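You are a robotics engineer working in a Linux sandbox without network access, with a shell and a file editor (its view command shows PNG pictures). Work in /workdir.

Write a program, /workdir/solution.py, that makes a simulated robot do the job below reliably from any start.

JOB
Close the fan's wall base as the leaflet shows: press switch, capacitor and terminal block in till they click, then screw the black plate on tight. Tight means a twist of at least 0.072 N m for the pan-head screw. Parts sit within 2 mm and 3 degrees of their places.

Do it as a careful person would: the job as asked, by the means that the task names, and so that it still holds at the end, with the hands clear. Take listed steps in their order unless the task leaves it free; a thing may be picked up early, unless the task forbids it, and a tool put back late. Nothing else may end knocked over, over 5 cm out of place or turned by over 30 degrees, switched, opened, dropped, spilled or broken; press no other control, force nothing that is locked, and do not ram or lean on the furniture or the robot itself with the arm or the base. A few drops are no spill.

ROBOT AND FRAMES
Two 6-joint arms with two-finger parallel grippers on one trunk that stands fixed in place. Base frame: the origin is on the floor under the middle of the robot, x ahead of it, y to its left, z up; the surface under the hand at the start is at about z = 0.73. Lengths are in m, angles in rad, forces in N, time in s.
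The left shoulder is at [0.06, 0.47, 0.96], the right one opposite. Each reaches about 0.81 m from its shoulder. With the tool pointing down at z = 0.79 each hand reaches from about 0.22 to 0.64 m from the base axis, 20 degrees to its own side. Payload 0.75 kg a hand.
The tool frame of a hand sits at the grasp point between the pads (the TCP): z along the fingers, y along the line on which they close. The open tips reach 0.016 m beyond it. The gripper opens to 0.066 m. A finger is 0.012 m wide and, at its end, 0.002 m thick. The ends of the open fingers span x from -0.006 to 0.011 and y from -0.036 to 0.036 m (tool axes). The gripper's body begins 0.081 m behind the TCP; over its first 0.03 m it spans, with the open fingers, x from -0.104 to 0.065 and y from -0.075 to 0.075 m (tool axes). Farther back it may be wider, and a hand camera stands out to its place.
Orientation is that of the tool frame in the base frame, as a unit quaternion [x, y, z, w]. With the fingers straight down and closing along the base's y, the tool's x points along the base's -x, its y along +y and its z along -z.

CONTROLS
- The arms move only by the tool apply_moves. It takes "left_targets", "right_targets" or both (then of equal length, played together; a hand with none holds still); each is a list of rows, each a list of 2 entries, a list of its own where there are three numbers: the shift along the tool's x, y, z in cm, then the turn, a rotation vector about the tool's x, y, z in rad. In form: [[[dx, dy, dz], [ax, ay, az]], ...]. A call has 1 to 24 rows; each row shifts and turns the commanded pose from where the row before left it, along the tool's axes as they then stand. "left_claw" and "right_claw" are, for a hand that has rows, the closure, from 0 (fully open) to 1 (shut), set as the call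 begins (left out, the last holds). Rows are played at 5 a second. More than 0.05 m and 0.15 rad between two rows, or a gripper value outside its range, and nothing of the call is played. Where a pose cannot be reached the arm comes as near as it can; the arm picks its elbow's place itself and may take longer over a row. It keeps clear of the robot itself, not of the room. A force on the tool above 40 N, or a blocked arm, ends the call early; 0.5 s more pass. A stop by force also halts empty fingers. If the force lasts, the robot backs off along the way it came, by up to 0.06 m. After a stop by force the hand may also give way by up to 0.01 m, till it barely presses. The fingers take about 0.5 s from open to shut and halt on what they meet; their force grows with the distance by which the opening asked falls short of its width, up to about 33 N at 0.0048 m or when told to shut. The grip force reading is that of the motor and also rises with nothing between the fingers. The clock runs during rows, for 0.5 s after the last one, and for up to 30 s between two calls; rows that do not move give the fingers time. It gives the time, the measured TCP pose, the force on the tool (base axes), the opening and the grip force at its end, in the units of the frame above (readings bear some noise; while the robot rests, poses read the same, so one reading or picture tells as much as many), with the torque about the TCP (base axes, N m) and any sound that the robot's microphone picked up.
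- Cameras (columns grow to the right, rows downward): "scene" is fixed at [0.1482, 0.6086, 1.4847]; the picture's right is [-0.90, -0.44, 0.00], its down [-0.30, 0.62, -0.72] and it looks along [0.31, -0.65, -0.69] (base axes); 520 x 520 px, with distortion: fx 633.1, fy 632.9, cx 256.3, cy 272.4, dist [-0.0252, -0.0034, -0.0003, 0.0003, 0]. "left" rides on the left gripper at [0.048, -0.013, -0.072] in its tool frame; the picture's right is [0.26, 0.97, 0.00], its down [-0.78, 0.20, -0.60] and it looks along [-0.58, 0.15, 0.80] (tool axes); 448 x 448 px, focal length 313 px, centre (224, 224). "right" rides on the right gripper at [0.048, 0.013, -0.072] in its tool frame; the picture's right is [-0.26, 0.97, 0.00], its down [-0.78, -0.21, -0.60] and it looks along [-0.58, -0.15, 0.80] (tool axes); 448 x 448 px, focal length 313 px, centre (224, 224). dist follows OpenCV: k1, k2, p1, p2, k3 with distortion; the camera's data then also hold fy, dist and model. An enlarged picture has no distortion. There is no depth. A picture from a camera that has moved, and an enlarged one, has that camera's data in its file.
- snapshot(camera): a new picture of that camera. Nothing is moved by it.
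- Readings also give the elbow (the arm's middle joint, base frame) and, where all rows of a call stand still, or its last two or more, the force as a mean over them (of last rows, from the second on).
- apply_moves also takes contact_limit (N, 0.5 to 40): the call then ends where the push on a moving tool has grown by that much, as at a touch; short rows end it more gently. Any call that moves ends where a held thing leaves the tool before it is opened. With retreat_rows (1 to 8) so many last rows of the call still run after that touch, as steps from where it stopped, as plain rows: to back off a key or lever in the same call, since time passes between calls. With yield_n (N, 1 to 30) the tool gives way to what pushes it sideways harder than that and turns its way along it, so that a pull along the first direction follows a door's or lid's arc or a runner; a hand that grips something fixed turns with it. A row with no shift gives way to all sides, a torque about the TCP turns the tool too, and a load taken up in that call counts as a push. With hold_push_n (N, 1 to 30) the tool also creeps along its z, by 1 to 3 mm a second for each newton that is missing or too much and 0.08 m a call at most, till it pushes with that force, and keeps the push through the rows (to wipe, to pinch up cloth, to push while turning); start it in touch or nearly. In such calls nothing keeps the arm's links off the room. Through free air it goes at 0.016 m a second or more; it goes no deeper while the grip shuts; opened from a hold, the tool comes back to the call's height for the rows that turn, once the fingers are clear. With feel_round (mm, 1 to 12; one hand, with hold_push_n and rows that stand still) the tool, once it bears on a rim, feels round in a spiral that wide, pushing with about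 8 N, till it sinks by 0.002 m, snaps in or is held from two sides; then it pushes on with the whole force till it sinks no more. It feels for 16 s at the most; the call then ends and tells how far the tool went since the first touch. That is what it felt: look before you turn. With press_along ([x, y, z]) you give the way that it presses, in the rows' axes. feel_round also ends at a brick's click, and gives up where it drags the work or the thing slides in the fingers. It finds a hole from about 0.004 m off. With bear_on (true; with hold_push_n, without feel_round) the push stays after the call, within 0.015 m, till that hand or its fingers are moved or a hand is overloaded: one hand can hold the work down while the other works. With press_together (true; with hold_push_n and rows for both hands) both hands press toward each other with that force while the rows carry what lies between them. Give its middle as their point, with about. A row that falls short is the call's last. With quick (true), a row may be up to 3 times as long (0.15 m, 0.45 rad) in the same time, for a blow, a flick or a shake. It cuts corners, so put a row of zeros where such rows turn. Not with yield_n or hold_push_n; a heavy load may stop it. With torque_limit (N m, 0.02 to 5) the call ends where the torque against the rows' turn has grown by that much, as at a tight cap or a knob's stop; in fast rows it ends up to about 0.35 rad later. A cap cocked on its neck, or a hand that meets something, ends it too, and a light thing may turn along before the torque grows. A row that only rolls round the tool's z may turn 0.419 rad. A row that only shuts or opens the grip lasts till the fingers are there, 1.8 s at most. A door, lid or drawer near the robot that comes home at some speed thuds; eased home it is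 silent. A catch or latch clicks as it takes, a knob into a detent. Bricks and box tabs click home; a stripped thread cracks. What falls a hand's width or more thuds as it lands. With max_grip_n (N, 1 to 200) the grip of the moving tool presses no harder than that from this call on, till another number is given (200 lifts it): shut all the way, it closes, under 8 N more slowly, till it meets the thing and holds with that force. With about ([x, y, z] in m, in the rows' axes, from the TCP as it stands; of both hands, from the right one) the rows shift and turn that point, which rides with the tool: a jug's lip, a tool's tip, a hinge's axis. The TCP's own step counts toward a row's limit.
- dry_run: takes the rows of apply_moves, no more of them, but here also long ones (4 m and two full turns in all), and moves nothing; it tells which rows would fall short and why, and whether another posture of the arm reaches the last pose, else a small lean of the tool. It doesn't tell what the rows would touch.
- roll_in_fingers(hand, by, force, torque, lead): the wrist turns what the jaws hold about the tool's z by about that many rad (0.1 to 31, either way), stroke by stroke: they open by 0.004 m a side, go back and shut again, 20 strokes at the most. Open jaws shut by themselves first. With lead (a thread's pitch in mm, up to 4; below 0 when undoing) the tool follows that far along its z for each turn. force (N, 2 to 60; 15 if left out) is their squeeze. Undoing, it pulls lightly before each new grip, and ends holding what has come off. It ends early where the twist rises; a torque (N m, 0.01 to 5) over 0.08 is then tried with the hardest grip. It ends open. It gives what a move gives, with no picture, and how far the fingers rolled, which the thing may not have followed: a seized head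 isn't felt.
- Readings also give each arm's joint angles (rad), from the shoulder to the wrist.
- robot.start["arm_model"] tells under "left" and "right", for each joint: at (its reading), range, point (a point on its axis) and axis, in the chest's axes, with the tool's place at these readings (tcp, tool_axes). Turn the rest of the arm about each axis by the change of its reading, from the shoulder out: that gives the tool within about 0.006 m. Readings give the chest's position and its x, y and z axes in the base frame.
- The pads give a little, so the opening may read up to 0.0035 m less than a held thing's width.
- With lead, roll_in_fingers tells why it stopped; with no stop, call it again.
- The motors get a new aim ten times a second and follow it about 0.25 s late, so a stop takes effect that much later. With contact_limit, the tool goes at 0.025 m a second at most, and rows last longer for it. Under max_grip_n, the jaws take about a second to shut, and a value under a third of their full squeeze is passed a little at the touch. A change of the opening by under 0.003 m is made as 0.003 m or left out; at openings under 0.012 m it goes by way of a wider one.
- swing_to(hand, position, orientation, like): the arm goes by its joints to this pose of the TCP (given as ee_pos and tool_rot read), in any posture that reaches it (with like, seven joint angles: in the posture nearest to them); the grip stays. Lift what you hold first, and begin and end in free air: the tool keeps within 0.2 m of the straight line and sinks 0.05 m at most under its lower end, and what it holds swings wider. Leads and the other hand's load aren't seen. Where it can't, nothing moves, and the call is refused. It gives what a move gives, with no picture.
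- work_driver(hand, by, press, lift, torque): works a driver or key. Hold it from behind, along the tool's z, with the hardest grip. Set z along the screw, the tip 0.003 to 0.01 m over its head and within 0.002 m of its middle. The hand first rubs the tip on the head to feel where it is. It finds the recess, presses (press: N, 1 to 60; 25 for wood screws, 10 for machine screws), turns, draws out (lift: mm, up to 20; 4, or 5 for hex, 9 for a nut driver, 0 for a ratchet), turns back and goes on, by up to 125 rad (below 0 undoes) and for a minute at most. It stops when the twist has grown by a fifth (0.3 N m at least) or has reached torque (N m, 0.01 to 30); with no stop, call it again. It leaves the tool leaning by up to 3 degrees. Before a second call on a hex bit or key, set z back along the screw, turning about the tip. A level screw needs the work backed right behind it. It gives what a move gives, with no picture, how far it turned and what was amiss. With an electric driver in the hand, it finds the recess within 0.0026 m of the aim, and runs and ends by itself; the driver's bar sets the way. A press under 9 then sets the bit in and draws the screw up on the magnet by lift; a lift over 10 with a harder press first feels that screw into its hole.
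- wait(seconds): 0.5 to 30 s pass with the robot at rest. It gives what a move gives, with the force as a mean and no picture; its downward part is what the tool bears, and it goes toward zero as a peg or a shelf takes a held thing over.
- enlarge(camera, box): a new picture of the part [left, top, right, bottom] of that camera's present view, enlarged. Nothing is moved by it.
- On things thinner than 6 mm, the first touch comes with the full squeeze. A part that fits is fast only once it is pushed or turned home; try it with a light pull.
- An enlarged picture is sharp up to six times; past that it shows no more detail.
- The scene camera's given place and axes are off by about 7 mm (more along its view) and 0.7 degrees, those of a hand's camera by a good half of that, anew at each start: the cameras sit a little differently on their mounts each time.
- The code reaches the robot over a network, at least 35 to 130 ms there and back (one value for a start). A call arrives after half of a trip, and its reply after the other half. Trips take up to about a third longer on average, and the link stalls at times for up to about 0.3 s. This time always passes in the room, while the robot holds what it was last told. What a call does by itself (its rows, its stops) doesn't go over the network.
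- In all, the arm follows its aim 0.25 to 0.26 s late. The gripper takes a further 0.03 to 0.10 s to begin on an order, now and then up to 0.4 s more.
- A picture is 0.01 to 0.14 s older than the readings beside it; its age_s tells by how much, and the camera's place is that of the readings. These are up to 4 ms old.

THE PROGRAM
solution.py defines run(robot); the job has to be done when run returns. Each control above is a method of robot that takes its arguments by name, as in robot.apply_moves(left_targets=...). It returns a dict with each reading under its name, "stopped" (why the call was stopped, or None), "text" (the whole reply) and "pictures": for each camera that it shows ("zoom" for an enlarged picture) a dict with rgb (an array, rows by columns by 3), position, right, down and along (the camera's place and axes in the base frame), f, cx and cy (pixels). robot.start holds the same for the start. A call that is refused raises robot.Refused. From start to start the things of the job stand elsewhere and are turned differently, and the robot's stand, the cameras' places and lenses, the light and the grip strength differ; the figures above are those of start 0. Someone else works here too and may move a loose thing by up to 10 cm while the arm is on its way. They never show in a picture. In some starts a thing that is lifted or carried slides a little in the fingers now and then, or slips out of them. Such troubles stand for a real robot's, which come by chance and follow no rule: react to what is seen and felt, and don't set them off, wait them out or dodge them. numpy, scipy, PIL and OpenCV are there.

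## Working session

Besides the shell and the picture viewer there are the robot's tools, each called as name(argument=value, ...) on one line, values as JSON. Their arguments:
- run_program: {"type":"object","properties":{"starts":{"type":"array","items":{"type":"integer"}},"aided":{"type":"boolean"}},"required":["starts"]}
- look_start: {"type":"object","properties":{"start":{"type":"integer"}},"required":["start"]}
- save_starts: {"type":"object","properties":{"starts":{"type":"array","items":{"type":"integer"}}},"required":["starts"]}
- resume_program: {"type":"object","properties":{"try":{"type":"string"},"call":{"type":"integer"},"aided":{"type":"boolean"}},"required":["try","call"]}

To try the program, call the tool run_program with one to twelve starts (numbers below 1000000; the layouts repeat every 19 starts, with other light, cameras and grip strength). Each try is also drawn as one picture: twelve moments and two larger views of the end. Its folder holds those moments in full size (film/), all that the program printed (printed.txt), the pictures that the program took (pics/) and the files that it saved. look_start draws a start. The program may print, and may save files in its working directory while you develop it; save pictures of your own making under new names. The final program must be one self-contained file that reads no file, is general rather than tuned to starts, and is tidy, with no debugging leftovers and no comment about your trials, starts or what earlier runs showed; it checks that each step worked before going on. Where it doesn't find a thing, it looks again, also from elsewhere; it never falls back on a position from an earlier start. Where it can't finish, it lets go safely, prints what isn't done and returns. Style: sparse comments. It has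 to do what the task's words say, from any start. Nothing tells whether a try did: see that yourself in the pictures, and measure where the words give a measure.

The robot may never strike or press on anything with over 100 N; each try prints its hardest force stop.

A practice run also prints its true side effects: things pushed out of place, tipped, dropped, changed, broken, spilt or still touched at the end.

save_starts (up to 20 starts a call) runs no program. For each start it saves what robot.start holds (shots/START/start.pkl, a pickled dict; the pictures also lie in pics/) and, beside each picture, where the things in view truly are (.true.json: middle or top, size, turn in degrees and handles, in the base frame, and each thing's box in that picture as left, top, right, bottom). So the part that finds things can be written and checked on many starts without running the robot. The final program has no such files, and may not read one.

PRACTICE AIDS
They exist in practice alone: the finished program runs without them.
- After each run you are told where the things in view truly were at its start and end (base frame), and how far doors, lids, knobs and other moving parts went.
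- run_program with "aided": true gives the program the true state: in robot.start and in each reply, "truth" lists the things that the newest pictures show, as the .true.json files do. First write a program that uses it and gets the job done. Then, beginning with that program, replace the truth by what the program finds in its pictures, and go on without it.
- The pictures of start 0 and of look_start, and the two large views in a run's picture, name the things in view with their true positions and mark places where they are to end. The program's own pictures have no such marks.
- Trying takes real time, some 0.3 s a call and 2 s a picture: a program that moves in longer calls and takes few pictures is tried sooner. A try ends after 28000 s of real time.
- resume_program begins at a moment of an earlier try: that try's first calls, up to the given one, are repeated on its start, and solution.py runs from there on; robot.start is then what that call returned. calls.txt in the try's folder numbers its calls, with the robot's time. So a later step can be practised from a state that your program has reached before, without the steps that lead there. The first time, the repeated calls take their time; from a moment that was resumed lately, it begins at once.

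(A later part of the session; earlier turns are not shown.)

```bash
cd /workdir; cat lib/g_bench.py lib/d_things.py lib/z_dev.py tmp/dv.py tmp/full.py
```

```text
# What lies where

class Bench:
    """Knows the things on the table, and looks for them."""

    def __init__(self, robot):
        self.robot, self.rig = robot, Rig(robot)
        self.home = None
        self.loose, self.fitted = [], []
        self.plate, self.closed = None, False
        self.lost, self.refuted = None, []

    def chart(self, without=None):
        """Redraw the map of heights from what is known."""
        rig, world = self.rig, World()
        home = rig.board if self.home is None else self.home
        places = [carry(inv(home), thing.place) / MM for thing in self.loose]
        foot = max([120] + [min(x + 25, 150) for x, y, _ in places if y < 250])
        for z in range(20, 290, 20):
            world.add(carry(home, box((foot + 0.33 * (z - 20), 400), (-300, 240), (z,))))
        for ys, (x, z) in itertools.product(((290, 540), (-560, -270)), ((0, 20), (15, 45), (35, 65))):
            world.add(carry(home, box((max(foot, 140) + x, 400), ys, (z,))))
        for corners in FIXTURES:
            world.add(carry(rig.board, corners))
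        for corners in INSIDE + (LID if self.closed else []):
            world.add(carry(rig.housing, corners))
        world.add(carry(rig.housing, pear(1.5, RIM)[:, :3]), wall=4)
        world.ground = world.heights.copy()
        for corners in self.solids([thing for thing in self.loose if thing is not without]) + ([] if self.plate is None else [carry(self.plate, solid) for solid in LID]):
            world.add(corners)
        rig.world = world.finish()

    def solids(self, loose):
        return ([carry(self.rig.housing, corners) for thing in self.fitted for corners in thing.solids()]
                + [corners for thing in loose for corners in thing.solids()])

    def housing_edges(self, view, T):
        if self.closed:
            return CLOSED_EDGES
        return [("light", open_housing_edges(len(self.fitted)))]

    def view_housing(self, arm, distance, **wishes):
        middle = carry(self.rig.housing, Z * 0.05)
        shot = self.rig.look(arm, middle, distance, **wishes)
        shot.whole()
        shot.zoom(middle, 0.12)
        seen = self.rig.register(shot, self.housing_edges)
        if seen and arm.white.min() == 1:
            view = shot.views[-1]
            uv = view.project(carry(self.rig.housing, box((-32, -26, 26, 32), range(-30, 70, 5), (21,))))
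            colour = np.median(sample(view.rgb, uv[view.shows(uv)]), axis=0)
            arm.white = colour / colour.mean()
            log("white", arm.white, colour)  # dbg
        self.chart()
        return seen

    def find_housing(self, arm, looks=1):
        """Measure the housing's place anew, from farther off each time that it is not where it was."""
        sides = Z, (-0.5, -0.5 * arm.sign, 1), (-0.4, 0.3 * arm.sign, 1)
        misses = 0
        self.rig.unsettle(3 * MM, 0.015, MM)
        for side in sides * 3:
            if self.view_housing(arm, 0.24 + 0.02 * misses, side=side):
                looks -= 1
                if looks <= 0:
                    return
            else:
                misses, looks = misses + 1, 2
                self.rig.unsettle(0.012 * misses, 0.05 * misses, MM)
        raise Trouble("the housing is nowhere to be seen")

    def glance(self, arm):
        """Correct the housing's place from where a hand stands, past what it holds. Tells if it was seen."""
        shot = Shot(self.rig, arm)
        view = shot.whole()
        if arm.held is not None:
            view.hidden |= view.mask([carry(shot.tool, arm.held)], 6)
        self.rig.unsettle(MM, 0.005, 0.5 * MM)
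        keep(self.rig, shot, "glance")  # dbg
        return self.rig.register(shot, self.housing_edges)

    def has_fitted(self, kind):
        return any(thing.kind is kind for thing in self.fitted)

    def is_fastened(self, place):
        """Whether a place lies over a screw that is already in."""
        place = carry(inv(self.rig.housing), place)
        return place[2] > 0.05 and any(norm((thing.place - place)[:2]) < 7 * MM for thing in self.fitted if thing.kind is SCREW)

    def first(self, kind):
        return next((thing for thing in self.loose if thing.kind is kind), None)

    def notice(self, shot, kind, anywhere):
        """Add the things of a kind that a shot newly shows; unless they may be anywhere, off the housing only."""
        rig, view = self.rig, shot.views[0]
        plainer = [thing for thing in self.loose if thing.kind in PLAINEST_FIRST[:PLAINEST_FIRST.index(kind) + 1]]
        solids = [carry(rig.board, corners) for corners in DRIVER + HOLES] + self.solids(plainer)
        solids += [carry(rig.housing, drum(3, (PLATE_TOP,), *boss)) for boss in BOSSES] if anywhere else [carry(rig.housing, SHELL)]
        scale = view.f / (view.pose[2, 3] - TABLE)
        x, y, _ = view.on_level(np.dstack(np.meshgrid(*[range(view.size)] * 2)), TABLE + 0.01).transpose(2, 0, 1)
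        covered = view.mask(solids, 2 * MM * scale) | (x < 0.2) | (x > self.home[0, 3] + 0.27) | (y > max(self.home[1, 3] + 0.57, rig.board[1, 3] + 0.43))
        for uv in kind.hints(view, scale, covered):
            ray = np.vstack([view.on_level(uv, TABLE + z * MM + 0.5 * kind.reach) for z in range(62 if anywhere else 19, -1, -1)])
            place = ray[np.argmax(ray[:, 2] - 0.5 * kind.reach < rig.world.level(ray, rig.world.ground) + MM)]
            if view.coloured([place + box(*[(-0.35, 0.35)] * 3) * kind.reach / MM], *kind.hue) < 0.25:
                continue
            zoom, window = shot.zoom(place, 1.8 * kind.size), max(0.6 * kind.reach, 9 * MM)
            shot.views.remove(zoom)
            pose, share = kind.search([zoom], place, (window, window, 0))
            shown, likeness = zoom.shows(zoom.project(carry(pose, kind.corners))).mean(), kind.likeness(zoom, pose)
            log("notice", kind.name, place * 1000, "share %.2f shown %.2f likeness %.2f" % (share, shown, likeness), near_truth(pose))  # dbg
            earlier = plainer + [thing for thing in self.refuted if thing.kind is kind]
            known = self.is_fastened(pose[:3, 3]) or any(thing.covers(pose[:3, 3]) for thing in earlier)
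            if share > 0.6 and shown > 0.8 and likeness > 1 and not known:
                plainer.append(Thing(kind, pose, share * min(likeness, 1.5)))
                self.loose = [thing for thing in self.loose if not plainer[-1].covers(thing.place)] + plainer[-1:]
                DBG.append((plainer[-1], zoom))  # dbg

    def survey(self, done):
        """Look over the table from place after place, first where a thing was lost, till done(looks) holds."""
        rig, old = self.rig, list(self.loose)
        spots = [carry(rig.board, (0, y, 0.015)) for y in (0.19, 0.33)]
        spots += [np.array([x, self.home[1, 3] + y, 0.745]) for x in (self.home[0, 3] + 0.09, 0.28) for y in (0.2, 0.34)]
        spots += [carry(rig.board, (x, y, 0.015)) for y in (0.26, 0.1, 0.4, -0.06) for x in (0.11, -0.11)]
        if self.lost is not None:
            near = np.r_[self.lost[:2], min(rig.world.level(self.lost), TABLE + 0.06) + 0.01]
            spots += [carry(rig.housing, (0, y, 0.04)) for y in (0.06, -0.06)]
            spots = [near] + sorted(spots, key=lambda spot: norm(spot - near))
        for looks, (side, spot) in enumerate(itertools.product((Z, (-0.4, 0.4, 1), (0.2, -0.5, 1)), spots)):
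            if done(looks):
                break
            if looks == len(spots):
                self.refuted = []
            try:
                shot = rig.look(rig.left, spot, 0.25, side=side)
            except OutOfReach:
                continue
            shot.whole()
            rig.register(shot, board_edges, BOARD)
            self.chart()
            for kind in PLAINEST_FIRST:
                if kind is SCREW or not any(thing.kind is kind and thing.plain > 1.25 for thing in self.loose + self.fitted):
                    self.notice(shot, kind, self.lost is not None and self.closed == (kind is SCREW))
            keep(rig, shot, "survey")  # dbg
        self.loose.sort(key=lambda thing: 0 if thing in old else -thing.plain)
        self.chart()

    def recover(self, place):
        """Look for a lost thing about the place where it was lost."""
        old, self.lost = set(self.loose), place
        self.survey(lambda looks: set(self.loose) - old or looks >= 4)

    def locate(self, thing):
        """Measure a thing's pose from several sides. Tells whether it is still there."""
        rig, kind, pose, views, sights = self.rig, thing.kind, thing.pose, [], []
        self.chart(thing)
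        for i in range(5):
            side = (Z, (-0.7, 0.4, 1), (-0.4, -0.7, 1), 0.6 * Z + pose[:3, 0], 0.6 * Z - pose[:3, 0])[i]
            shot = rig.look(rig.left, thing.place, 0.16, side=side, avoid=sights)
            views.append(shot.zoom(thing.place, 1.3 * kind.size + 0.01))
            keep(rig, shot, "close", kind=kind.name, pose=thing.pose)  # dbg
            sights.append(unit(thing.place - views[-1].pose[:3, 3]))
            if i >= 2:
                pose, share = kind.search(views, thing.place, (0.01, 0.01, 0.012))
                sure, likeness = kind.right_way_up(views, pose)[1], np.median([kind.likeness(view, pose) for view in views])
                log("locate", kind.name, pose[:3, 3] * 1000, pose[:3, 2], "share %.2f likeness %.2f sure %.2f" % (share, likeness, sure), near_truth(pose))  # dbg
                if share < 0.4 or likeness < 0.7 or self.is_fastened(pose[:3, 3]):
                    break
                if share > 0.55 and sure > 0.25 or i == 4:
                    thing.pose = self.grounded(kind, pose)
                    self.loose = [other for other in self.loose if other is thing or not thing.covers(other.place)]
                    self.chart(thing)
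                    return True
        self.loose.remove(thing)
        self.refuted.append(thing)
        return False

    def grounded(self, kind, pose):
        """A measured pose, made to rest on what lies under it."""
        world, tilt = self.rig.world, np.cross(kind.at_rest(pose), pose[2, :3])
        around = carry(pose, kind.corners)[:, None] + drum(3, (0,), n=4)
        if norm(tilt) < (22 if np.ptp(world.level(around, world.ground)) < MM else 6) * DEG:
            pose = pose @ turn(tilt)
        corners = carry(pose, kind.corners)
        gaps = corners[:, 2] - world.level(corners, world.ground)
        gaps = gaps[abs(gaps) < 4 * MM]
        log("grounded", norm(tilt) / DEG, gaps.min() / MM if len(gaps) else None)  # dbg
        return moved(pose, -Z * gaps.min()) if len(gaps) else pose

    def find(self, kind):
        """A loose thing of a kind, freshly measured."""
        for _ in range(8):
            self.survey(lambda _: self.first(kind))
            thing = self.first(kind)
            if thing is None:
                break
            if self.locate(thing):
                return thing
            self.recover(thing.place)
        raise Trouble(f"the {kind.name} is nowhere to be seen")
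# The things of the job. The housing's frame lies on the table under the middle of its rim, y toward the wide end.

RIM, BOSS_TOP, SEAT_FLOOR = 62, 57, 30
BOSSES = ((-43, 92), (43, 92), (-22, -98), (22, -98))


def pear(inset, z, n=1):
    """Edges along the housing's outline, inset by some mm."""
    wide, narrow = np.array([0, 60.5, z]), np.array([0, -84.5, z])
    slant = np.arcsin(24 / 145)
    right, left, R, r = heading(-slant), heading(np.pi + slant), 68 - inset, 44 - inset
    return np.vstack([arc(wide, R, 30 * n, -slant, np.pi + slant), line(wide + R * left, narrow + r * left, 18 * n),
                      arc(narrow, r, 18 * n, np.pi + slant, 2 * np.pi - slant),
                      line(narrow + r * right, wide + R * right, 18 * n)])


SHELL = np.vstack([pear(0, RIM)[:, :3], pear(2, 19)[:, :3]])


def open_housing_edges(filled):
    edges = [pear(0, RIM, 2)]
    for x, y in BOSSES:
        edges += [arc(np.array([x, y, BOSS_TOP]), 6.5, 16), reverse(arc(np.array([x, y, BOSS_TOP]), 4, 14))]
    for y, offset in ((60.5, 11.5), (6, 12.5), (-48, 14.5))[filled:]:
        edges += [reverse(oblong(0, y + side * offset, SEAT_FLOOR, 3, 3, 3)) for side in (-1, 1)]
    return np.vstack(edges)


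def find_shell(view, expected, spread, unsure):
    """A rough pose of the housing from its outline."""
    turns = np.arange(-2.5, 2.6, 0.25 if spread[5, 5] > 0.01 else 0.5) * min(np.sqrt(spread[5, 5]), 0.15)
    lifts = np.arange(-2, 3) * min(np.sqrt(spread[2, 2]), 0.012)
    guess = expected
    for window in (min(3 * unsure + 0.01, 0.2), 0.012):
        poses = [flat_frame(*guess[:2, 3], yaw_of(expected) + a, TABLE + z) for a in turns for z in lifts]
        guess, _ = match_level(view, [SHELL], "grey", poses, RIM * MM, window)
    return fit(lambda v, T: [("grey", *silhouette(v, T, [SHELL]))], [view], expected, spread, np.array([7, 5, 3]) * MM, guess)[0]


BOARD_TOP, STRIP_TOP, STAND_TOP = 9, 19, 29
PLANK = box((-95, 95), (-445, 415), (0, BOARD_TOP))
STRIP = box((-18, 8), (182.5, 327.5), (BOARD_TOP, STRIP_TOP))
STAND = box((42, 68), (177, 203), (BOARD_TOP, STAND_TOP))
STAND_HOLE = np.array([55, 190, STAND_TOP])


def board_edges(view, T):
    """The board's upper edges that face away from the camera, and the holes in its fixtures."""
    rim = oblong(0, -15, BOARD_TOP, 95, 430, 70)
    rim = rim[(np.cross(Z, rim[:, 3:]) * (carry(inv(T), view.pose[:3, 3]) - rim[:, :3])).sum(1) > 0]
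    holes = [arc(np.array([-5, 195 + 40 * i, STRIP_TOP]), 2.6, 10) for i in range(4)] + [arc(STAND_HOLE, 3.9, 12)]
    return [("light", rim[abs(rim[:, 1]) > 0.15]), ("dark", np.vstack(holes))]


HOLES = [drum(3, (STRIP_TOP,), -5, 195 + 40 * i) for i in range(4)] + [drum(4, (STAND_TOP,), *STAND_HOLE[:2])]
DRIVER = [box((-66, -58), (186, 290), (14, 24)), box((-79, -45), (286, 395), (BOARD_TOP, 40))]
FIXTURES = [PLANK, STRIP, STAND, *DRIVER, box((-86, -38), (330, 370), (15,)), box((-11, 11), (128, 142), (39,)),
            *(drum(13, (39,), side * x, y) for side in (-1, 1) for x, y in ((72, 60), (46, -103)))]
INSIDE = [pear(0, 24)[:, :3], box((-14, 14), (-150, -128), (55,)), *(drum(6.5, (BOSS_TOP,), *boss) for boss in BOSSES),
          box((-21, 21), (39, 82), (38,)), box((-12, 12), (-72, 28), (38,))]


PLATE_TOP = 60
HANGER = box((-15, 15), (-15, 35), (PLATE_TOP, 75))
LID = [np.vstack([pear(3.5, z)[:, :3] for z in (BOSS_TOP, PLATE_TOP)]), HANGER]
LID_EDGES = [("dark", pear(3.5, PLATE_TOP, 2)), ("light", oblong(0, 80, 60.3, 15, 28, 12))]
CLOSED_EDGES = [("light", pear(0, RIM, 2)), ("dark", pear(3.1, RIM - 1.2, 2)), LID_EDGES[1]]
import os, pickle, sys, time
np.set_printoptions(suppress=True, linewidth=200, precision=2)
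LOGF = [None]
def log(*a):
    print(*[round(float(x), 3) if isinstance(x, (float, np.floating)) else x for x in a], file=LOGF[0] or sys.stdout, flush=True)
def overlay(view, points=(), k=1.5, im=None, col=(255, 0, 0)):
    if im is None: im = cv2.resize(np.clip(view.rgb, 0, 255).astype(np.uint8), None, fx=k, fy=k, interpolation=cv2.INTER_CUBIC)
    if len(points):
        for u, v in (view.project(points) + .5) * k - .5:
            if 0 <= u < im.shape[1] - 1 and 0 <= v < im.shape[0] - 1: cv2.circle(im, (int(u * 8), int(v * 8)), 9, col, -1, cv2.LINE_AA, 3)
    return im
def sheet(name, ims, cols=4):
    ims = list(ims)
    while len(ims) % cols: ims.append(ims[0] * 0)
    cv2.imwrite(name, np.vstack([np.hstack(ims[i:i + cols]) for i in range(0, len(ims), cols)])[..., ::-1])
KEPT = []; TRUTH = {}
import collections; DBG = collections.deque(maxlen=int(os.environ.get("NDBG", 0)))
def keep(rig, s, tag, **more):
    KEPT.append(dict(tag=tag, side=s.arm.side, q=s.q, gap=s.gap, tool=s.tool, places=rig.places.copy(), mount=s.arm.mount, errors=s.arm.errors,
        views=[dict(rgb=np.clip(v.rgb * s.arm.white + .5, 0, 255).astype(np.uint8), f=v.f, cx=v.centre[0] + .5, cy=v.centre[1] + .5, pose=v.pose) for v in s.views], truth=SPY[0].truth if SPY[0] else None, white=s.arm.white, **more))
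SPY = [None]
class Spy:
    """Wraps the robot: counts calls, remembers the truth, logs sounds and stops."""
    def __init__(self, robot):
        self.robot, self.start, self.Refused, self.n, self.truth, self.time = robot, robot.start, robot.Refused, 0, robot.start.get('truth'), 0; SPY[0] = self
    def __getattr__(self, name):
        def call(**k):
            if self.time > LIMIT[0]: raise Quit()
            self.n += 1; r = getattr(self.robot, name)(**k)
            if r.get('truth'): self.truth = r['truth']
            self.time = r.get('time', self.time); self.last = r
            extra = [l for l in r['text'].splitlines() if l.strip() and not l.startswith(('left_', 'right_', 'time', 'chest', 'truth', 'left joints', 'right joints')) and name not in ('snapshot', 'enlarge')]
            extra = [l for l in extra if not l.startswith('stops so far')]
            if extra and VERBOSE[0]: log('  [%d %s t=%.0f]' % (self.n, name, self.time), ' / '.join(extra)[:400])
            return r
        return call
VERBOSE = [True]
def save(job, name):
    import io
    class P(pickle.Pickler):
        def persistent_id(self, o):
            if isinstance(o, Spy): return 'robot'
            if isinstance(o, World): return 'world'
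            if isinstance(o, Kind): return o.name
            if isinstance(o, View): return 'view'
            if isinstance(o, type) and o.__name__ in globals() and o is globals()[o.__name__] and o.__module__ not in ('numpy', 'builtins'): return 'class ' + o.__name__
    f = io.BytesIO(); P(f).dump(job); open(name + '.ck', 'wb').write(f.getvalue()); log('checkpoint', name, 'call', SPY[0].n, 'time', SPY[0].time)
def restore(robot):
    import io, base64
    class U(pickle.Unpickler):
        def persistent_load(self, k):
            if k.startswith('class '): return globals()[k[6:]]
            return {'robot': robot, 'world': None, 'view': None, **{o.name: o for o in globals().values() if isinstance(o, Kind)}}[k]
    job = U(io.BytesIO(base64.b64decode(STATE))).load()
    job.rig.sightings = [(s[0].arm, s[0].q, *s[1:]) if len(s) == 4 else s for s in job.rig.sightings]
    job.rig.stale = False
    for arm in job.rig.arms:
        if not hasattr(arm, 'drift'): arm.drift = np.zeros(6); arm.squeezing = False
    job.screws.entered = getattr(job.screws, 'entered', set()); job.screws.balked = getattr(job.screws, 'balked', False)
    job.bench.refuted = getattr(job.bench, 'refuted', [])
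    job.bench.chart(); return job
def keep_view(view, tag, points=(), **more):
    KEPT.append(dict(tag=tag, views=[dict(rgb=np.clip(view.rgb + .5, 0, 255).astype(np.uint8), f=view.f, cx=view.centre[0] + .5, cy=view.centre[1] + .5, pose=view.pose)], points=points, white=1.0, call=SPY[0].n if SPY[0] else 0, **more))
def screw_truth(pose):
    T = [t for t in SPY[0].truth or [] if t['name'] == 'pan-head screw' and norm(np.array(t['centre']) - pose[:3, 3]) < .025]
    return [(t['centre'][2], t['yaw'], t['tilt']) for t in T]
def near_truth(pose):
    T = [(norm(np.array(t['centre']) - pose[:3, 3]), t) for t in (SPY[0].truth if SPY[0] else None) or [] if any(k in t['name'] for k in ('head screw', 'switch', 'capac', 'terminal'))]
    if not T: return ''
    d, t = min(T, key=lambda a: a[0])
    return '<%s %.0fmm tilt %d>' % (t['name'].split()[-1], d / MM, t['tilt']) if d < .025 else '<nothing>'
def probe(rig, kind, tag):
    rig.robot.snapshot(camera="left")
    log('probe', tag, [(t['name'], t['centre'], t['yaw'], t['tilt']) for t in SPY[0].truth or [] if kind.name.split()[0] in t['name']])
LIMIT = [1e9]
class Quit(BaseException): pass
def rss():
    import resource; return resource.getrusage(resource.RUSAGE_SELF).ru_maxrss // 1024
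IMS=[]
def peek(rig,P,tag,r=0.02,move=None,arm=None,d=(0.17,0.21,0.25,0.3)):
    arm=arm or rig.right
    if move is not None:
        for dist in d:
            try: rig.look(arm,P,dist,side=move); break
            except Trouble: pass
    s=Shot(rig,arm); v=s.zoom(P,r); keep(rig,s,tag)
    im=overlay(v,k=1); im=(255*(im/255.)**.7).astype(np.uint8); cv2.putText(im,tag,(5,20),0,.7,(255,0,0),2); IMS.append(im); return s
def truth(rig,near=None):
    for t in SPY[0].truth or []:
        if 'screw' in str(t.get('name')) and 'driver' not in str(t.get('name')): log('   truth',t)
def run(robot):
    LOGF[0]=open('out.txt','w'); robot=Spy(robot); job=restore(robot) if STATE else Job(robot)
    try: main(robot,job,job.rig)
    except (Exception, Quit):
        import traceback; log(traceback.format_exc())
    finally:
        if IMS: sheet('sheet.png',IMS,3 if len(IMS)<10 else 4)
        pickle.dump(KEPT,open('log.pkl','wb')); log('end',robot.n,robot.time)
UNTIL = None
def brief():
    T = SPY[0].truth or []
    return '; '.join('%s %s y%d t%d' % (t['name'].split()[-1], np.round(np.array(t.get('centre', t.get('top', (0, 0, 0)))) * 1000).astype(int).tolist(), t.get('yaw', 0), t.get('tilt', 0)) for t in T if any(k in t['name'] for k in ('head screw', 'switch', 'capac', 'terminal', 'plate', 'housing', 'base')))
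def main(robot, job, rig):
    VERBOSE[0] = True
    LIMIT[0] = 4200
    first = getattr(job, 'step_no', 0)
    for i, (name, step, looker) in enumerate(job.steps()):
        if i < first: continue
        t0 = time.process_time()
        log('=== STEP', i, name, 'call', robot.n, 'time', robot.time)
        ok = job.attempt(name, step, looker)
        log('=== DONE' if ok else '=== FAILED', i, name, 'cpu %.0f rss %d' % (time.process_time() - t0, rss()), brief())
        if not ok: break
        job.step_no = i + 1
        save(job, 's%02d' % (i + 1))
        pickle.dump(KEPT, open('log%02d.pkl' % i, 'wb')); KEPT.clear()
        if UNTIL is not None and i >= UNTIL: return
    job.attempt("clearing the hands", job.regroup, None)
    log('twists', job.screws.twists)
```

```bash
cd /workdir; grep -av "^register\|^settle\|^notice\|^hole\|^head" runs/057_start3/out.txt | awk '/fastening screw 1|step 7/{f=1} f' | cut -c1-170 | head -210
```

```text
=== STEP 7 fastening screw 1 call 639 time 1040.6
locate screw [324.88 190.51 741.99] [0.26 0.94 0.22] share 0.76 likeness 1.38 sure inf <screw 1mm tilt 78>
grounded 0.943 -0.803
plan screw direct 0.96 chosen 0.96 here 1.00 last 1.00 lean 38 None
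pregrasp [0.62 1.22 0.79] share 0.98
alight 1.4 [ 0.68 -0.16  1.33]
grip 7.8 of 9.0 [1.11 0.06 1.02]
bring slack 0.38 ends 2.3 rest 22.0
side [-0.15 -0.56  7.66] believed [-1.25 -1.02 11.1 ] [-0.01  0.01  1.  ] share 0.60
   dip from [0.28 0.22 1.48]
  [679 apply_moves t=1133] the left tool went since the first touch: [0.0005, 0.0, -0.0037]
felt None [-0.3, 1.0, 6.1] gap 7.8
   dip [ 1.99 -0.63 -8.95]
floor left 1.338 head over it 4.997 1.618 2.85
stroke 5.70 height 5.06 like 0.00 stalls 0 [] [(0.792, 70.0, 0)]
   at [-0.28  1.02  5.  ]
   grip 7.9 [-0.89  0.98  4.24]
stroke 5.70 height 4.24 like 0.03 stalls 0 [] [(0.791, 105.0, 0)]
   at [-0.07  0.29  4.61]
   grip 7.4 [-0.02  0.47  4.1 ]
stroke 5.70 height 3.82 like 0.08 stalls 0 [] [(0.79, 138.0, 0)]
   at [-0.76  0.9   3.91]
   grip 7.3 [-1.1   0.71  3.44]
stroke 5.70 height 2.82 like 0.09 stalls 0 [] [(0.79, 174.0, 0)]
   at [-0.03  0.14  3.34]
   grip 7.4 [ 0.26 -0.02  3.9 ]
stroke 5.70 height 2.49 like 0.17 stalls 0 [] [(0.789, -149.0, 0)]
   at [0.12 0.72 2.83]
   grip 7.8 [-0.3   0.45  2.6 ]
stroke 1.14 height 1.95 like -0.08 stalls 0 [] [(0.788, -115.0, 0)]
   at [-0.03 -0.03  2.62]
   grip 7.4 [ 0.14 -0.84  2.69]
stroke 1.14 height 1.65 like 0.29 stalls 0 [] [(0.788, 180.0, 0)]
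   at [-0.19  0.06  2.51]
   grip 7.3 [-0.12 -0.78  2.34]
stroke 1.14 height 1.33 like 0.19 stalls 0 [] [(0.788, 116.0, 0)]
   at [-0.69 -0.24  1.68]
   grip 7.4 [-1.23 -0.27  1.69]
stroke 1.14 height 1.35 like 0.11 stalls 0 [] [(0.788, 51.0, 0)]
   at [-0.47 -0.59  1.87]
   grip 7.4 [-0.83 -0.28  2.08]
stroke 1.14 height 1.06 like 0.17 stalls 0 [] [(0.788, -14.0, 0)]
   at [-0.28 -0.76  2.21]
   grip 7.3 [-0.41 -0.12  2.19]
stroke 1.14 height 1.15 like 0.23 stalls 0 [] [(0.787, -79.0, 0)]
   at [-0.58 -0.44  1.9 ]
   grip 7.4 [-0.61 -0.72  1.88]
stroke 1.14 height 1.08 like 0.14 stalls 0 [] [(0.787, -143.0, 0)]
   at [-0.49 -0.37  1.96]
   grip 7.8 [-0.42 -0.51  1.98]
stroke 1.14 height 0.86 like 0.07 stalls 0 [] [(0.787, 152.0, 0)]
   at [-0.4  -0.4   1.32]
   grip 7.3 [-0.45 -0.45  1.37]
stroke 1.14 height 0.61 like 0.22 stalls 0 [] [(0.787, 88.0, 0)]
   at [-1.05 -0.48  1.5 ]
   grip 7.8 [0.13 0.15 1.48]
stroke 0.79 height 0.56 like 0.15 stalls 0 [] [(0.787, 61.0, 0)]
   at [-1.8  -0.97  1.17]
   grip 7.4 [-2.08 -0.01  1.18]
stroke 0.79 height 0.64 like 0.95 stalls 1 [] [(0.787, 60.0, 0)]
   at [-2.26 -0.56  1.31]
   grip 7.4 [-1.5   0.21  1.37]
stroke 0.79 height 0.65 like 0.96 stalls 2 [np.float64(0.06)] [(0.787, 58.0, 0)]
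   at [-2.12 -0.82  1.15]
   grip 7.4 [-1.61  0.14  1.27]
stroke 0.79 height 0.67 like 0.95 stalls 3 [np.float64(0.06), np.float64(0.09249999999999997)] [(0.787, 57.0, 0)]
   at [-1.36 -0.6   1.68]
   grip 7.4 [-0.76 -0.28  1.88]
stroke 0.79 height 0.67 like 0.92 stalls 4 [np.float64(0.06), np.float64(0.09249999999999997), np.float64(0.08250000000000002)] [(0.787, 55.0, 0)]
   at [-1.62 -0.72  1.19]
   grip 7.3 [-1.18 -0.33  1.22]
stroke 0.79 height 0.64 like 0.97 stalls 5 [np.float64(0.06), np.float64(0.09249999999999997), np.float64(0.08250000000000002), np.float64(0.0625)] [(0.787, 54.0, 0)]
   at [-2.12 -1.44  1.22]
   grip 7.3 [-1.39 -0.18  1.21]
stroke 0.79 height 0.68 like 0.98 stalls 6 [np.float64(0.06), np.float64(0.09249999999999997), np.float64(0.08250000000000002), np.float64(0.0625), np.float64(0.075000000
=== DONE 7 fastening screw 1 cpu 5 rss 223 plate [406, 34, 796] y-94 t0; block [410, 94, 763] y-5 t0; capacitor [407, 39, 772] y86 t0; block [403, -15, 771] y87 t0; screw
checkpoint s08 call 861 time 1394.5
=== STEP 8 fastening screw 2 call 861 time 1394.5
locate screw [275.81  17.45 732.56] [-0.96 -0.13  0.24] share 0.83 likeness 1.17 sure inf <screw 1mm tilt 78>
grounded 1.614 -1.236
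plan screw direct -1.00 chosen 0.48 here 1.00 last 1.00 lean 7 [0.48 0.28 0.74 1.36 0.   0.  ]
pregrasp [-0.4  -0.48  0.24] share 0.80
alight 0.8 [ 0.51 -0.42  0.76]
grip 7.9 of 9.0 [ 0.58 -0.45  0.73]
bring slack 0.54 ends 1.7 rest 39.7
locate screw [480.78 281.02 743.39] [ 0.02 -0.98  0.18] share 0.68 likeness 1.35 sure inf <screw 2mm tilt 78>
grounded 1.366 0.595
plan screw direct 0.96 chosen 0.96 here 1.00 last 1.00 lean 38 None
pregrasp [ 0.25 -0.66  0.17] share 0.77
alight 1.6 [ 0.48 -0.    1.56]
grip 7.9 of 9.0 [ 0.21 -0.9   1.38]
bring slack 0.51 ends 2.9 rest 22.8
side [-0.66  0.91  8.94] believed [ 0.54  0.68 10.81] [-0.04  0.01  1.  ] share 0.65
   dip from [ 0.55 -0.13  1.62]
  [925 apply_moves t=1514] the left tool went since the first touch: [-0.0069, 0.0045, -0.0081] / stopped in row 6 (left hand): the held thing left the tool; the commande
felt stopped in row 6 (left hand): the held thing left the tool; the commanded pose is now the measured one [0.2, 0.3, 0.3] gap 0.0
TROUBLE fastening screw 2 : the screw has slipped call 926 
locate screw [443.58 341.14 742.42] [-0.93  0.26  0.26] share 0.66 likeness 1.31 sure inf <screw 1mm tilt 78>
grounded 2.78 -0.374
plan screw direct -1.00 chosen 0.48 here 1.00 last 1.00 lean 37 [0.48 0.28 0.74 1.36 0.   0.  ]
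pregrasp [ 0.85 -0.32 -0.15] share 0.91
alight 1.9 [0.18 0.14 1.89]
grip 7.8 of 9.0 [-0.56 -2.92  1.78]
bring slack 0.51 ends 2.0 rest 25.7
locate screw [479.24 279.46 742.73] [ 0.08 -0.98  0.21] share 0.63 likeness 1.23 sure inf <screw 1mm tilt 78>
grounded 0.041 -0.052
plan screw direct 0.96 chosen 0.96 here 1.00 last 1.00 lean 33 None
pregrasp [ 0.26 -1.04  0.5 ] share 0.78
alight 1.4 [-0.    0.24  1.33]
grip 7.8 of 9.0 [ 0.92 -0.08  1.22]
bring slack 0.54 ends 1.9 rest 30.3
side [-3.6  -1.82 15.43] believed [ 0.49  0.65 12.14] [ 0.02 -0.01  1.  ] share 0.60
   dip from [ 2.41  6.88 -2.44]
  [1013 apply_moves t=1680] the left tool went since the first touch: [0.0018, -0.0015, 0.0003]
felt None [7.7, -3.9, 4.0] gap 7.8
   dip [ 3.21  5.71 -2.35]
side [-0.38 -6.7  16.43] believed [ 0.96 -0.45 11.95] [0.   0.67 0.74] share 0.62
side [4.72 0.08 7.84] believed [-0.58  0.69 10.33] [-0.1  -0.04  0.99] share 0.65
   dip from [-0.05 -0.16  1.55]
  [1045 apply_moves t=1743] the left tool went since the first touch: [-0.0025, 0.0028, -0.0071] / stopped in row 6 (left hand): it sank and bears again, or is held from 
felt stopped in row 6 (left hand): it sank and bears again, or is held from two sides; the commanded pose is now the measured one [-1.6, 1.4, 2.0] gap 7.8
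   dip [ 0.17  1.39 -7.5 ]
floor left 5.985 head over it 0.163 -2.683 0.117
stroke 0.79 height 0.40 like 0.00 stalls 0 [] [(0.792, 87.0, 0), (0.794, 177.0, 78)]
   at [1.15 1.88 0.7 ]
   grip 7.4 [2.05 0.66 0.87]
stroke 0.79 height 0.55 like 0.14 stalls 0 [] [(0.792, 42.0, 0), (0.794, 177.0, 78)]
   at [0.87 1.67 1.71]
   grip 7.4 [1.13 0.87 2.06]
stroke 0.79 height 0.18 like 0.22 stalls 0 [] [(0.792, -2.0, 0), (0.794, 177.0, 78)]
   at [1.25 1.13 0.66]
   grip 7.4 [1.48 0.44 0.77]
stroke 0.79 height 0.29 like 0.24 stalls 0 [] [(0.791, -48.0, 0), (0.794, 177.0, 78)]
   at [0.63 2.11 1.04]
   grip 7.4 [1.19 1.   1.21]
stroke 0.79 height 0.21 like 0.26 stalls 0 [] [(0.791, -92.0, 0), (0.794, 177.0, 78)]
   at [1.27 1.48 1.26]
   grip 7.5 [1.42 0.65 1.5 ]
stroke 0.79 height -0.15 like 0.30 stalls 0 [] [(0.791, -137.0, 0), (0.794, 177.0, 78)]
   at [0.51 1.2  0.44]
   grip 7.4 [0.98 0.7  0.57]
stroke 0.79 height -0.33 like 0.29 stalls 0 [] [(0.791, 178.0, 0), (0.794, 177.0, 78)]
   at [1.02 2.02 1.07]
   grip 7.5 [2.04 0.91 1.22]
stroke 0.79 height -0.15 like 0.28 stalls 0 [] [(0.791, 133.0, 0), (0.794, 177.0, 78)]
   at [0.95 1.83 0.59]
   grip 7.2 [1.7  0.94 1.1 ]
stroke 0.79 height -0.23 like 0.28 stalls 0 [] [(0.791, 88.0, 0), (0.794, 177.0, 78)]
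   at [0.87 1.75 0.19]
   grip 7.5 [1.68 0.64 0.65]
stroke 0.79 height -0.24 like 0.26 stalls 0 [] [(0.791, 43.0, 0), (0.794, 177.0, 78)]
   at [1.14 1.65 0.43]
   grip 7.2 [2.13 0.56 0.54]
stroke 0.79 height -0.57 like 0.25 stalls 0 [] [(0.791, -3.0, 0), (0.794, -163.0, 78)]
   at [1.31 2.14 0.74]
   grip 7.5 [2.02 0.89 1.23]
stroke 0.79 height -0.40 like 0.25 stalls 0 [] [(0.791, -48.0, 0), (0.794, -163.0, 78)]
   at [1.25 1.47 1.09]
   grip 7.2 [1.61 0.73 1.47]
stroke 0.79 height -0.66 like 0.27 stalls 0 [] [(0.791, -94.0, 0), (0.794, -163.0, 78)]
   at [0.88 1.32 0.95]
   grip 7.5 [1.27 0.58 1.08]
stroke 0.79 height -0.89 like 0.32 stalls 0 [] [(0.79, -139.0, 0), (0.794, -163.0, 78)]
   at [1.45 1.32 0.74]
   grip 7.2 [1.31 0.55 0.82]
stroke 0.79 height -1.01 like 0.31 stalls 0 [] [(0.79, 175.0, 0), (0.794, -163.0, 78)]
   at [1.21 2.   0.86]
   grip 7.4 [1.92 0.78 1.13]
stroke 0.79 height -1.07 like 0.29 stalls 0 [] [(0.79, 132.0, 0), (0.794, -163.0, 78)]
   at [0.9  2.03 0.84]
   grip 7.4 [2.21 0.84 1.29]
stroke 0.79 height -1.12 like 0.35 stalls 0 [] [(0.79, 75.0, 0), (0.794, -163.0, 78)]
   at [1.36 1.66 0.92]
   grip 7.5 [1.61 0.66 1.27]
stroke 0.79 height -0.80 like 0.15 stalls 0 [] [(0.79, 42.0, 0), (0.794, -163.0, 78)]
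   at [0.96 2.03 0.34]
   grip 7.3 [1.45 0.97 0.49]
stroke 0.79 height -1.34 like 0.25 stalls 0 [] [(0.79, -3.0, 0), (0.794, -163.0, 78)]
   at [0.95 1.66 0.61]
   grip 7.5 [1.35 0.79 0.98]
stroke 0.79 height -1.53 like 0.16 stalls 0 [] [(0.79, -48.0, 0), (0.794, -163.0, 78)]
   at [0.66 1.04 0.92]
   grip 7.3 [1.97 0.38 1.35]
stroke 0.79 height -1.40 like 0.08 stalls 0 [] [(0.79, -107.0, 0), (0.794, -163.0, 78)]
   at [1.26 1.28 0.91]
   grip 0.0 [0.71 1.35 2.7 ]
stroke 0.79 height -1.51 like 0.00 stalls 0 [] [(0.79, -79.0, 0), (0.794, 176.0, 78)]
   at [1.46 1.51 0.59]
   grip 7.2 [1.52 1.64 1.07]
stroke 0.79 height -1.57 like -0.02 stalls 0 [] [(0.79, -137.0, 0), (0.794, 177.0, 78)]
   at [1.28 1.49 1.01]
   grip 0.0 [1.05 2.   2.79]
stroke 0.79 height -2.05 like 0.00 stalls 0 [] [(0.79, -153.0, 0), (0.794, 179.0, 78)]
   at [0.88 1.24 0.82]
  [1252 apply_moves t=2001] stopped in row 7 (left hand): the held thing left the tool; the commanded pose is now the measured one
stroke: a move was stopped: stopped in row 7 (left hand): the held thing left the tool; the commanded pose is now the measured one
   grip 0.0 [1.31 1.42 2.3 ]
stroke 0.79 height -1.90 like 0.00 stalls 0 [] [(0.79, -177.0, 0), (0.794, 178.0, 78)]
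   at [1.37 1.9  0.37]
   grip 7.3 [1.92 0.89 0.48]
stroke 0.79 height -1.68 like 0.10 stalls 0 [] [(0.789, 133.0, 0), (0.794, 178.0, 78)]
   at [0.36 1.75 0.63]
   grip 0.0 [1.55 1.39 2.78]
stroke 0.79 height -1.81 like 0.00 stalls 0 [] [(0.789, 122.0, 0), (0.795, 176.0, 77)]
   at [0.9  1.97 0.12]
   grip 7.4 [1.03 1.65 0.  ]
stroke 0.79 height -2.02 like 0.24 stalls 0 [] [(0.789, 77.0, 0), (0.794, 177.0, 78)]
   at [1.06 1.79 0.66]
   grip 0.0 [1.3  1.41 3.68]
stroke 0.79 height -2.14 like 0.00 stalls 0 [] [(0.789, 94.0, 0), (0.794, 176.0, 78)]
```

```bash
cd /workdir; grep -av "^register\|^settle\|^notice\|^head" runs/057_start3/out.txt | awk '/STEP 8/{f=1} f' | cut -c1-190 | grep -av "^stroke\|^   at\|^   grip" | head -120; ls runs/057_start3; cat tmp/kv.py
```

```text
=== STEP 8 fastening screw 2 call 861 time 1394.5
locate screw [275.81  17.45 732.56] [-0.96 -0.13  0.24] share 0.83 likeness 1.17 sure inf <screw 1mm tilt 78>
grounded 1.614 -1.236
plan screw direct -1.00 chosen 0.48 here 1.00 last 1.00 lean 7 [0.48 0.28 0.74 1.36 0.   0.  ]
pregrasp [-0.4  -0.48  0.24] share 0.80
alight 0.8 [ 0.51 -0.42  0.76]
grip 7.9 of 9.0 [ 0.58 -0.45  0.73]
bring slack 0.54 ends 1.7 rest 39.7
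locate screw [480.78 281.02 743.39] [ 0.02 -0.98  0.18] share 0.68 likeness 1.35 sure inf <screw 2mm tilt 78>
grounded 1.366 0.595
plan screw direct 0.96 chosen 0.96 here 1.00 last 1.00 lean 38 None
pregrasp [ 0.25 -0.66  0.17] share 0.77
alight 1.6 [ 0.48 -0.    1.56]
grip 7.9 of 9.0 [ 0.21 -0.9   1.38]
bring slack 0.51 ends 2.9 rest 22.8
hole right [ 1.2  -2.52  0.27] [ 0.67  0.55 -0.5 ] score 0.42 share 0.67
hole right [ 2.74 -0.63  0.23] [ 0.15  0.86 -0.49] score 0.51 share 0.75
side [-0.66  0.91  8.94] believed [ 0.54  0.68 10.81] [-0.04  0.01  1.  ] share 0.65
   dip from [ 0.55 -0.13  1.62]
  [925 apply_moves t=1514] the left tool went since the first touch: [-0.0069, 0.0045, -0.0081] / stopped in row 6 (left hand): the held thing left the tool; the commanded pose is now the me
felt stopped in row 6 (left hand): the held thing left the tool; the commanded pose is now the measured one [0.2, 0.3, 0.3] gap 0.0
TROUBLE fastening screw 2 : the screw has slipped call 926 
locate screw [443.58 341.14 742.42] [-0.93  0.26  0.26] share 0.66 likeness 1.31 sure inf <screw 1mm tilt 78>
grounded 2.78 -0.374
plan screw direct -1.00 chosen 0.48 here 1.00 last 1.00 lean 37 [0.48 0.28 0.74 1.36 0.   0.  ]
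pregrasp [ 0.85 -0.32 -0.15] share 0.91
alight 1.9 [0.18 0.14 1.89]
grip 7.8 of 9.0 [-0.56 -2.92  1.78]
bring slack 0.51 ends 2.0 rest 25.7
locate screw [479.24 279.46 742.73] [ 0.08 -0.98  0.21] share 0.63 likeness 1.23 sure inf <screw 1mm tilt 78>
grounded 0.041 -0.052
plan screw direct 0.96 chosen 0.96 here 1.00 last 1.00 lean 33 None
pregrasp [ 0.26 -1.04  0.5 ] share 0.78
alight 1.4 [-0.    0.24  1.33]
grip 7.8 of 9.0 [ 0.92 -0.08  1.22]
bring slack 0.54 ends 1.9 rest 30.3
hole right [ 0.46 -2.3   0.11] [ 0.67  0.56 -0.49] score 0.42 share 0.71
hole right [ 3.51 -5.13 -0.22] [ 0.13  0.76 -0.64] score 0.38 share 0.62
side [-3.6  -1.82 15.43] believed [ 0.49  0.65 12.14] [ 0.02 -0.01  1.  ] share 0.60
   dip from [ 2.41  6.88 -2.44]
  [1013 apply_moves t=1680] the left tool went since the first touch: [0.0018, -0.0015, 0.0003]
felt None [7.7, -3.9, 4.0] gap 7.8
   dip [ 3.21  5.71 -2.35]
hole right [ 1.18 -2.74  0.26] [ 0.88  0.33 -0.34] score 0.51 share 0.67
hole right [ 4.51 -5.28 -0.24] [ 0.43  0.75 -0.5 ] score 0.35 share 0.54
side [-0.38 -6.7  16.43] believed [ 0.96 -0.45 11.95] [0.   0.67 0.74] share 0.62
hole right [ 0.01 -4.08  0.18] [ 0.67  0.55 -0.5 ] score 0.31 share 0.62
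hole right [ 1.22 -2.64  0.1 ] [ 0.15  0.85 -0.5 ] score 0.35 share 0.71
side [4.72 0.08 7.84] believed [-0.58  0.69 10.33] [-0.1  -0.04  0.99] share 0.65
   dip from [-0.05 -0.16  1.55]
  [1045 apply_moves t=1743] the left tool went since the first touch: [-0.0025, 0.0028, -0.0071] / stopped in row 6 (left hand): it sank and bears again, or is held from two sides; the comma
felt stopped in row 6 (left hand): it sank and bears again, or is held from two sides; the commanded pose is now the measured one [-1.6, 1.4, 2.0] gap 7.8
   dip [ 0.17  1.39 -7.5 ]
floor left 5.985 head over it 0.163 -2.683 0.117
  [1252 apply_moves t=2001] stopped in row 7 (left hand): the held thing left the tool; the commanded pose is now the measured one
TROUBLE fastening screw 2 : a screw does not go home call 1586 
TROUBLE fastening screw 2 : a place is beyond the left arm's reach call 1607 
TROUBLE fastening screw 2 : a place is beyond the left arm's reach call 1620 
TROUBLE fastening screw 2 : a place is beyond the left arm's reach call 1632 
TROUBLE fastening screw 2 : a place is beyond the left arm's reach call 1644 
TROUBLE fastening screw 2 : a place is beyond the left arm's reach call 1656 
TROUBLE fastening screw 2 : a place is beyond the left arm's reach call 1668 
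=== FAILED 8 fastening screw 2 cpu 25 rss 271 plate [480, -4, 796] y-98 t0; block [489, 56, 763] y-9 t0; capacitor [481, 2, 772] y81 t0; block [473, -52, 771] y82 t0; screw [605, 151, 733] y
twists {(-43, 92): np.float64(0.09249999999999997)}
end 1673 2563.8
calls.txt
film
film.png
log.pkl
log00.pkl
log01.pkl
log02.pkl
log03.pkl
log04.pkl
log05.pkl
log06.pkl
log07.pkl
out.txt
pics
printed.txt
s01.ck
s02.ck
s03.ck
s04.ck
s05.ck
s06.ck
s07.ck
s08.ck
solution.py
"""kv.py run/log.pkl tag,tag [first n] -> out.png of kept views with their points"""
from S import *
ims=[]
for path in sys.argv[1].split(','):
  for d in pickle.load(open('/workdir/runs/'+path,'rb')):
    if d['tag'] in sys.argv[2].split(','):
        p=d['views'][-1]; v=View(p,p['pose']); v.rgb=255*(v.rgb/255)**.7
        pts=d.get('points',())
        if 'kind' in d and 'pose' in d: pts=carry(d['pose'],[k for k in (*PARTS,SCREW) if k.name==d['kind']][0].corners)
        im=overlay(v,pts[::2] if len(pts)>60 else pts,k=float(os.environ.get('K',.8))); cv2.putText(im,'%s %s'%(d['tag'],d.get('call','')),(5,18),0,.6,(255,255,0),2); ims.append(im)
if len(sys.argv)>3: ims=ims[int(sys.argv[3]):][:int(sys.argv[4])]
print(len(ims)); sheet('out.png',ims,int(os.environ.get('C',4)))
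```

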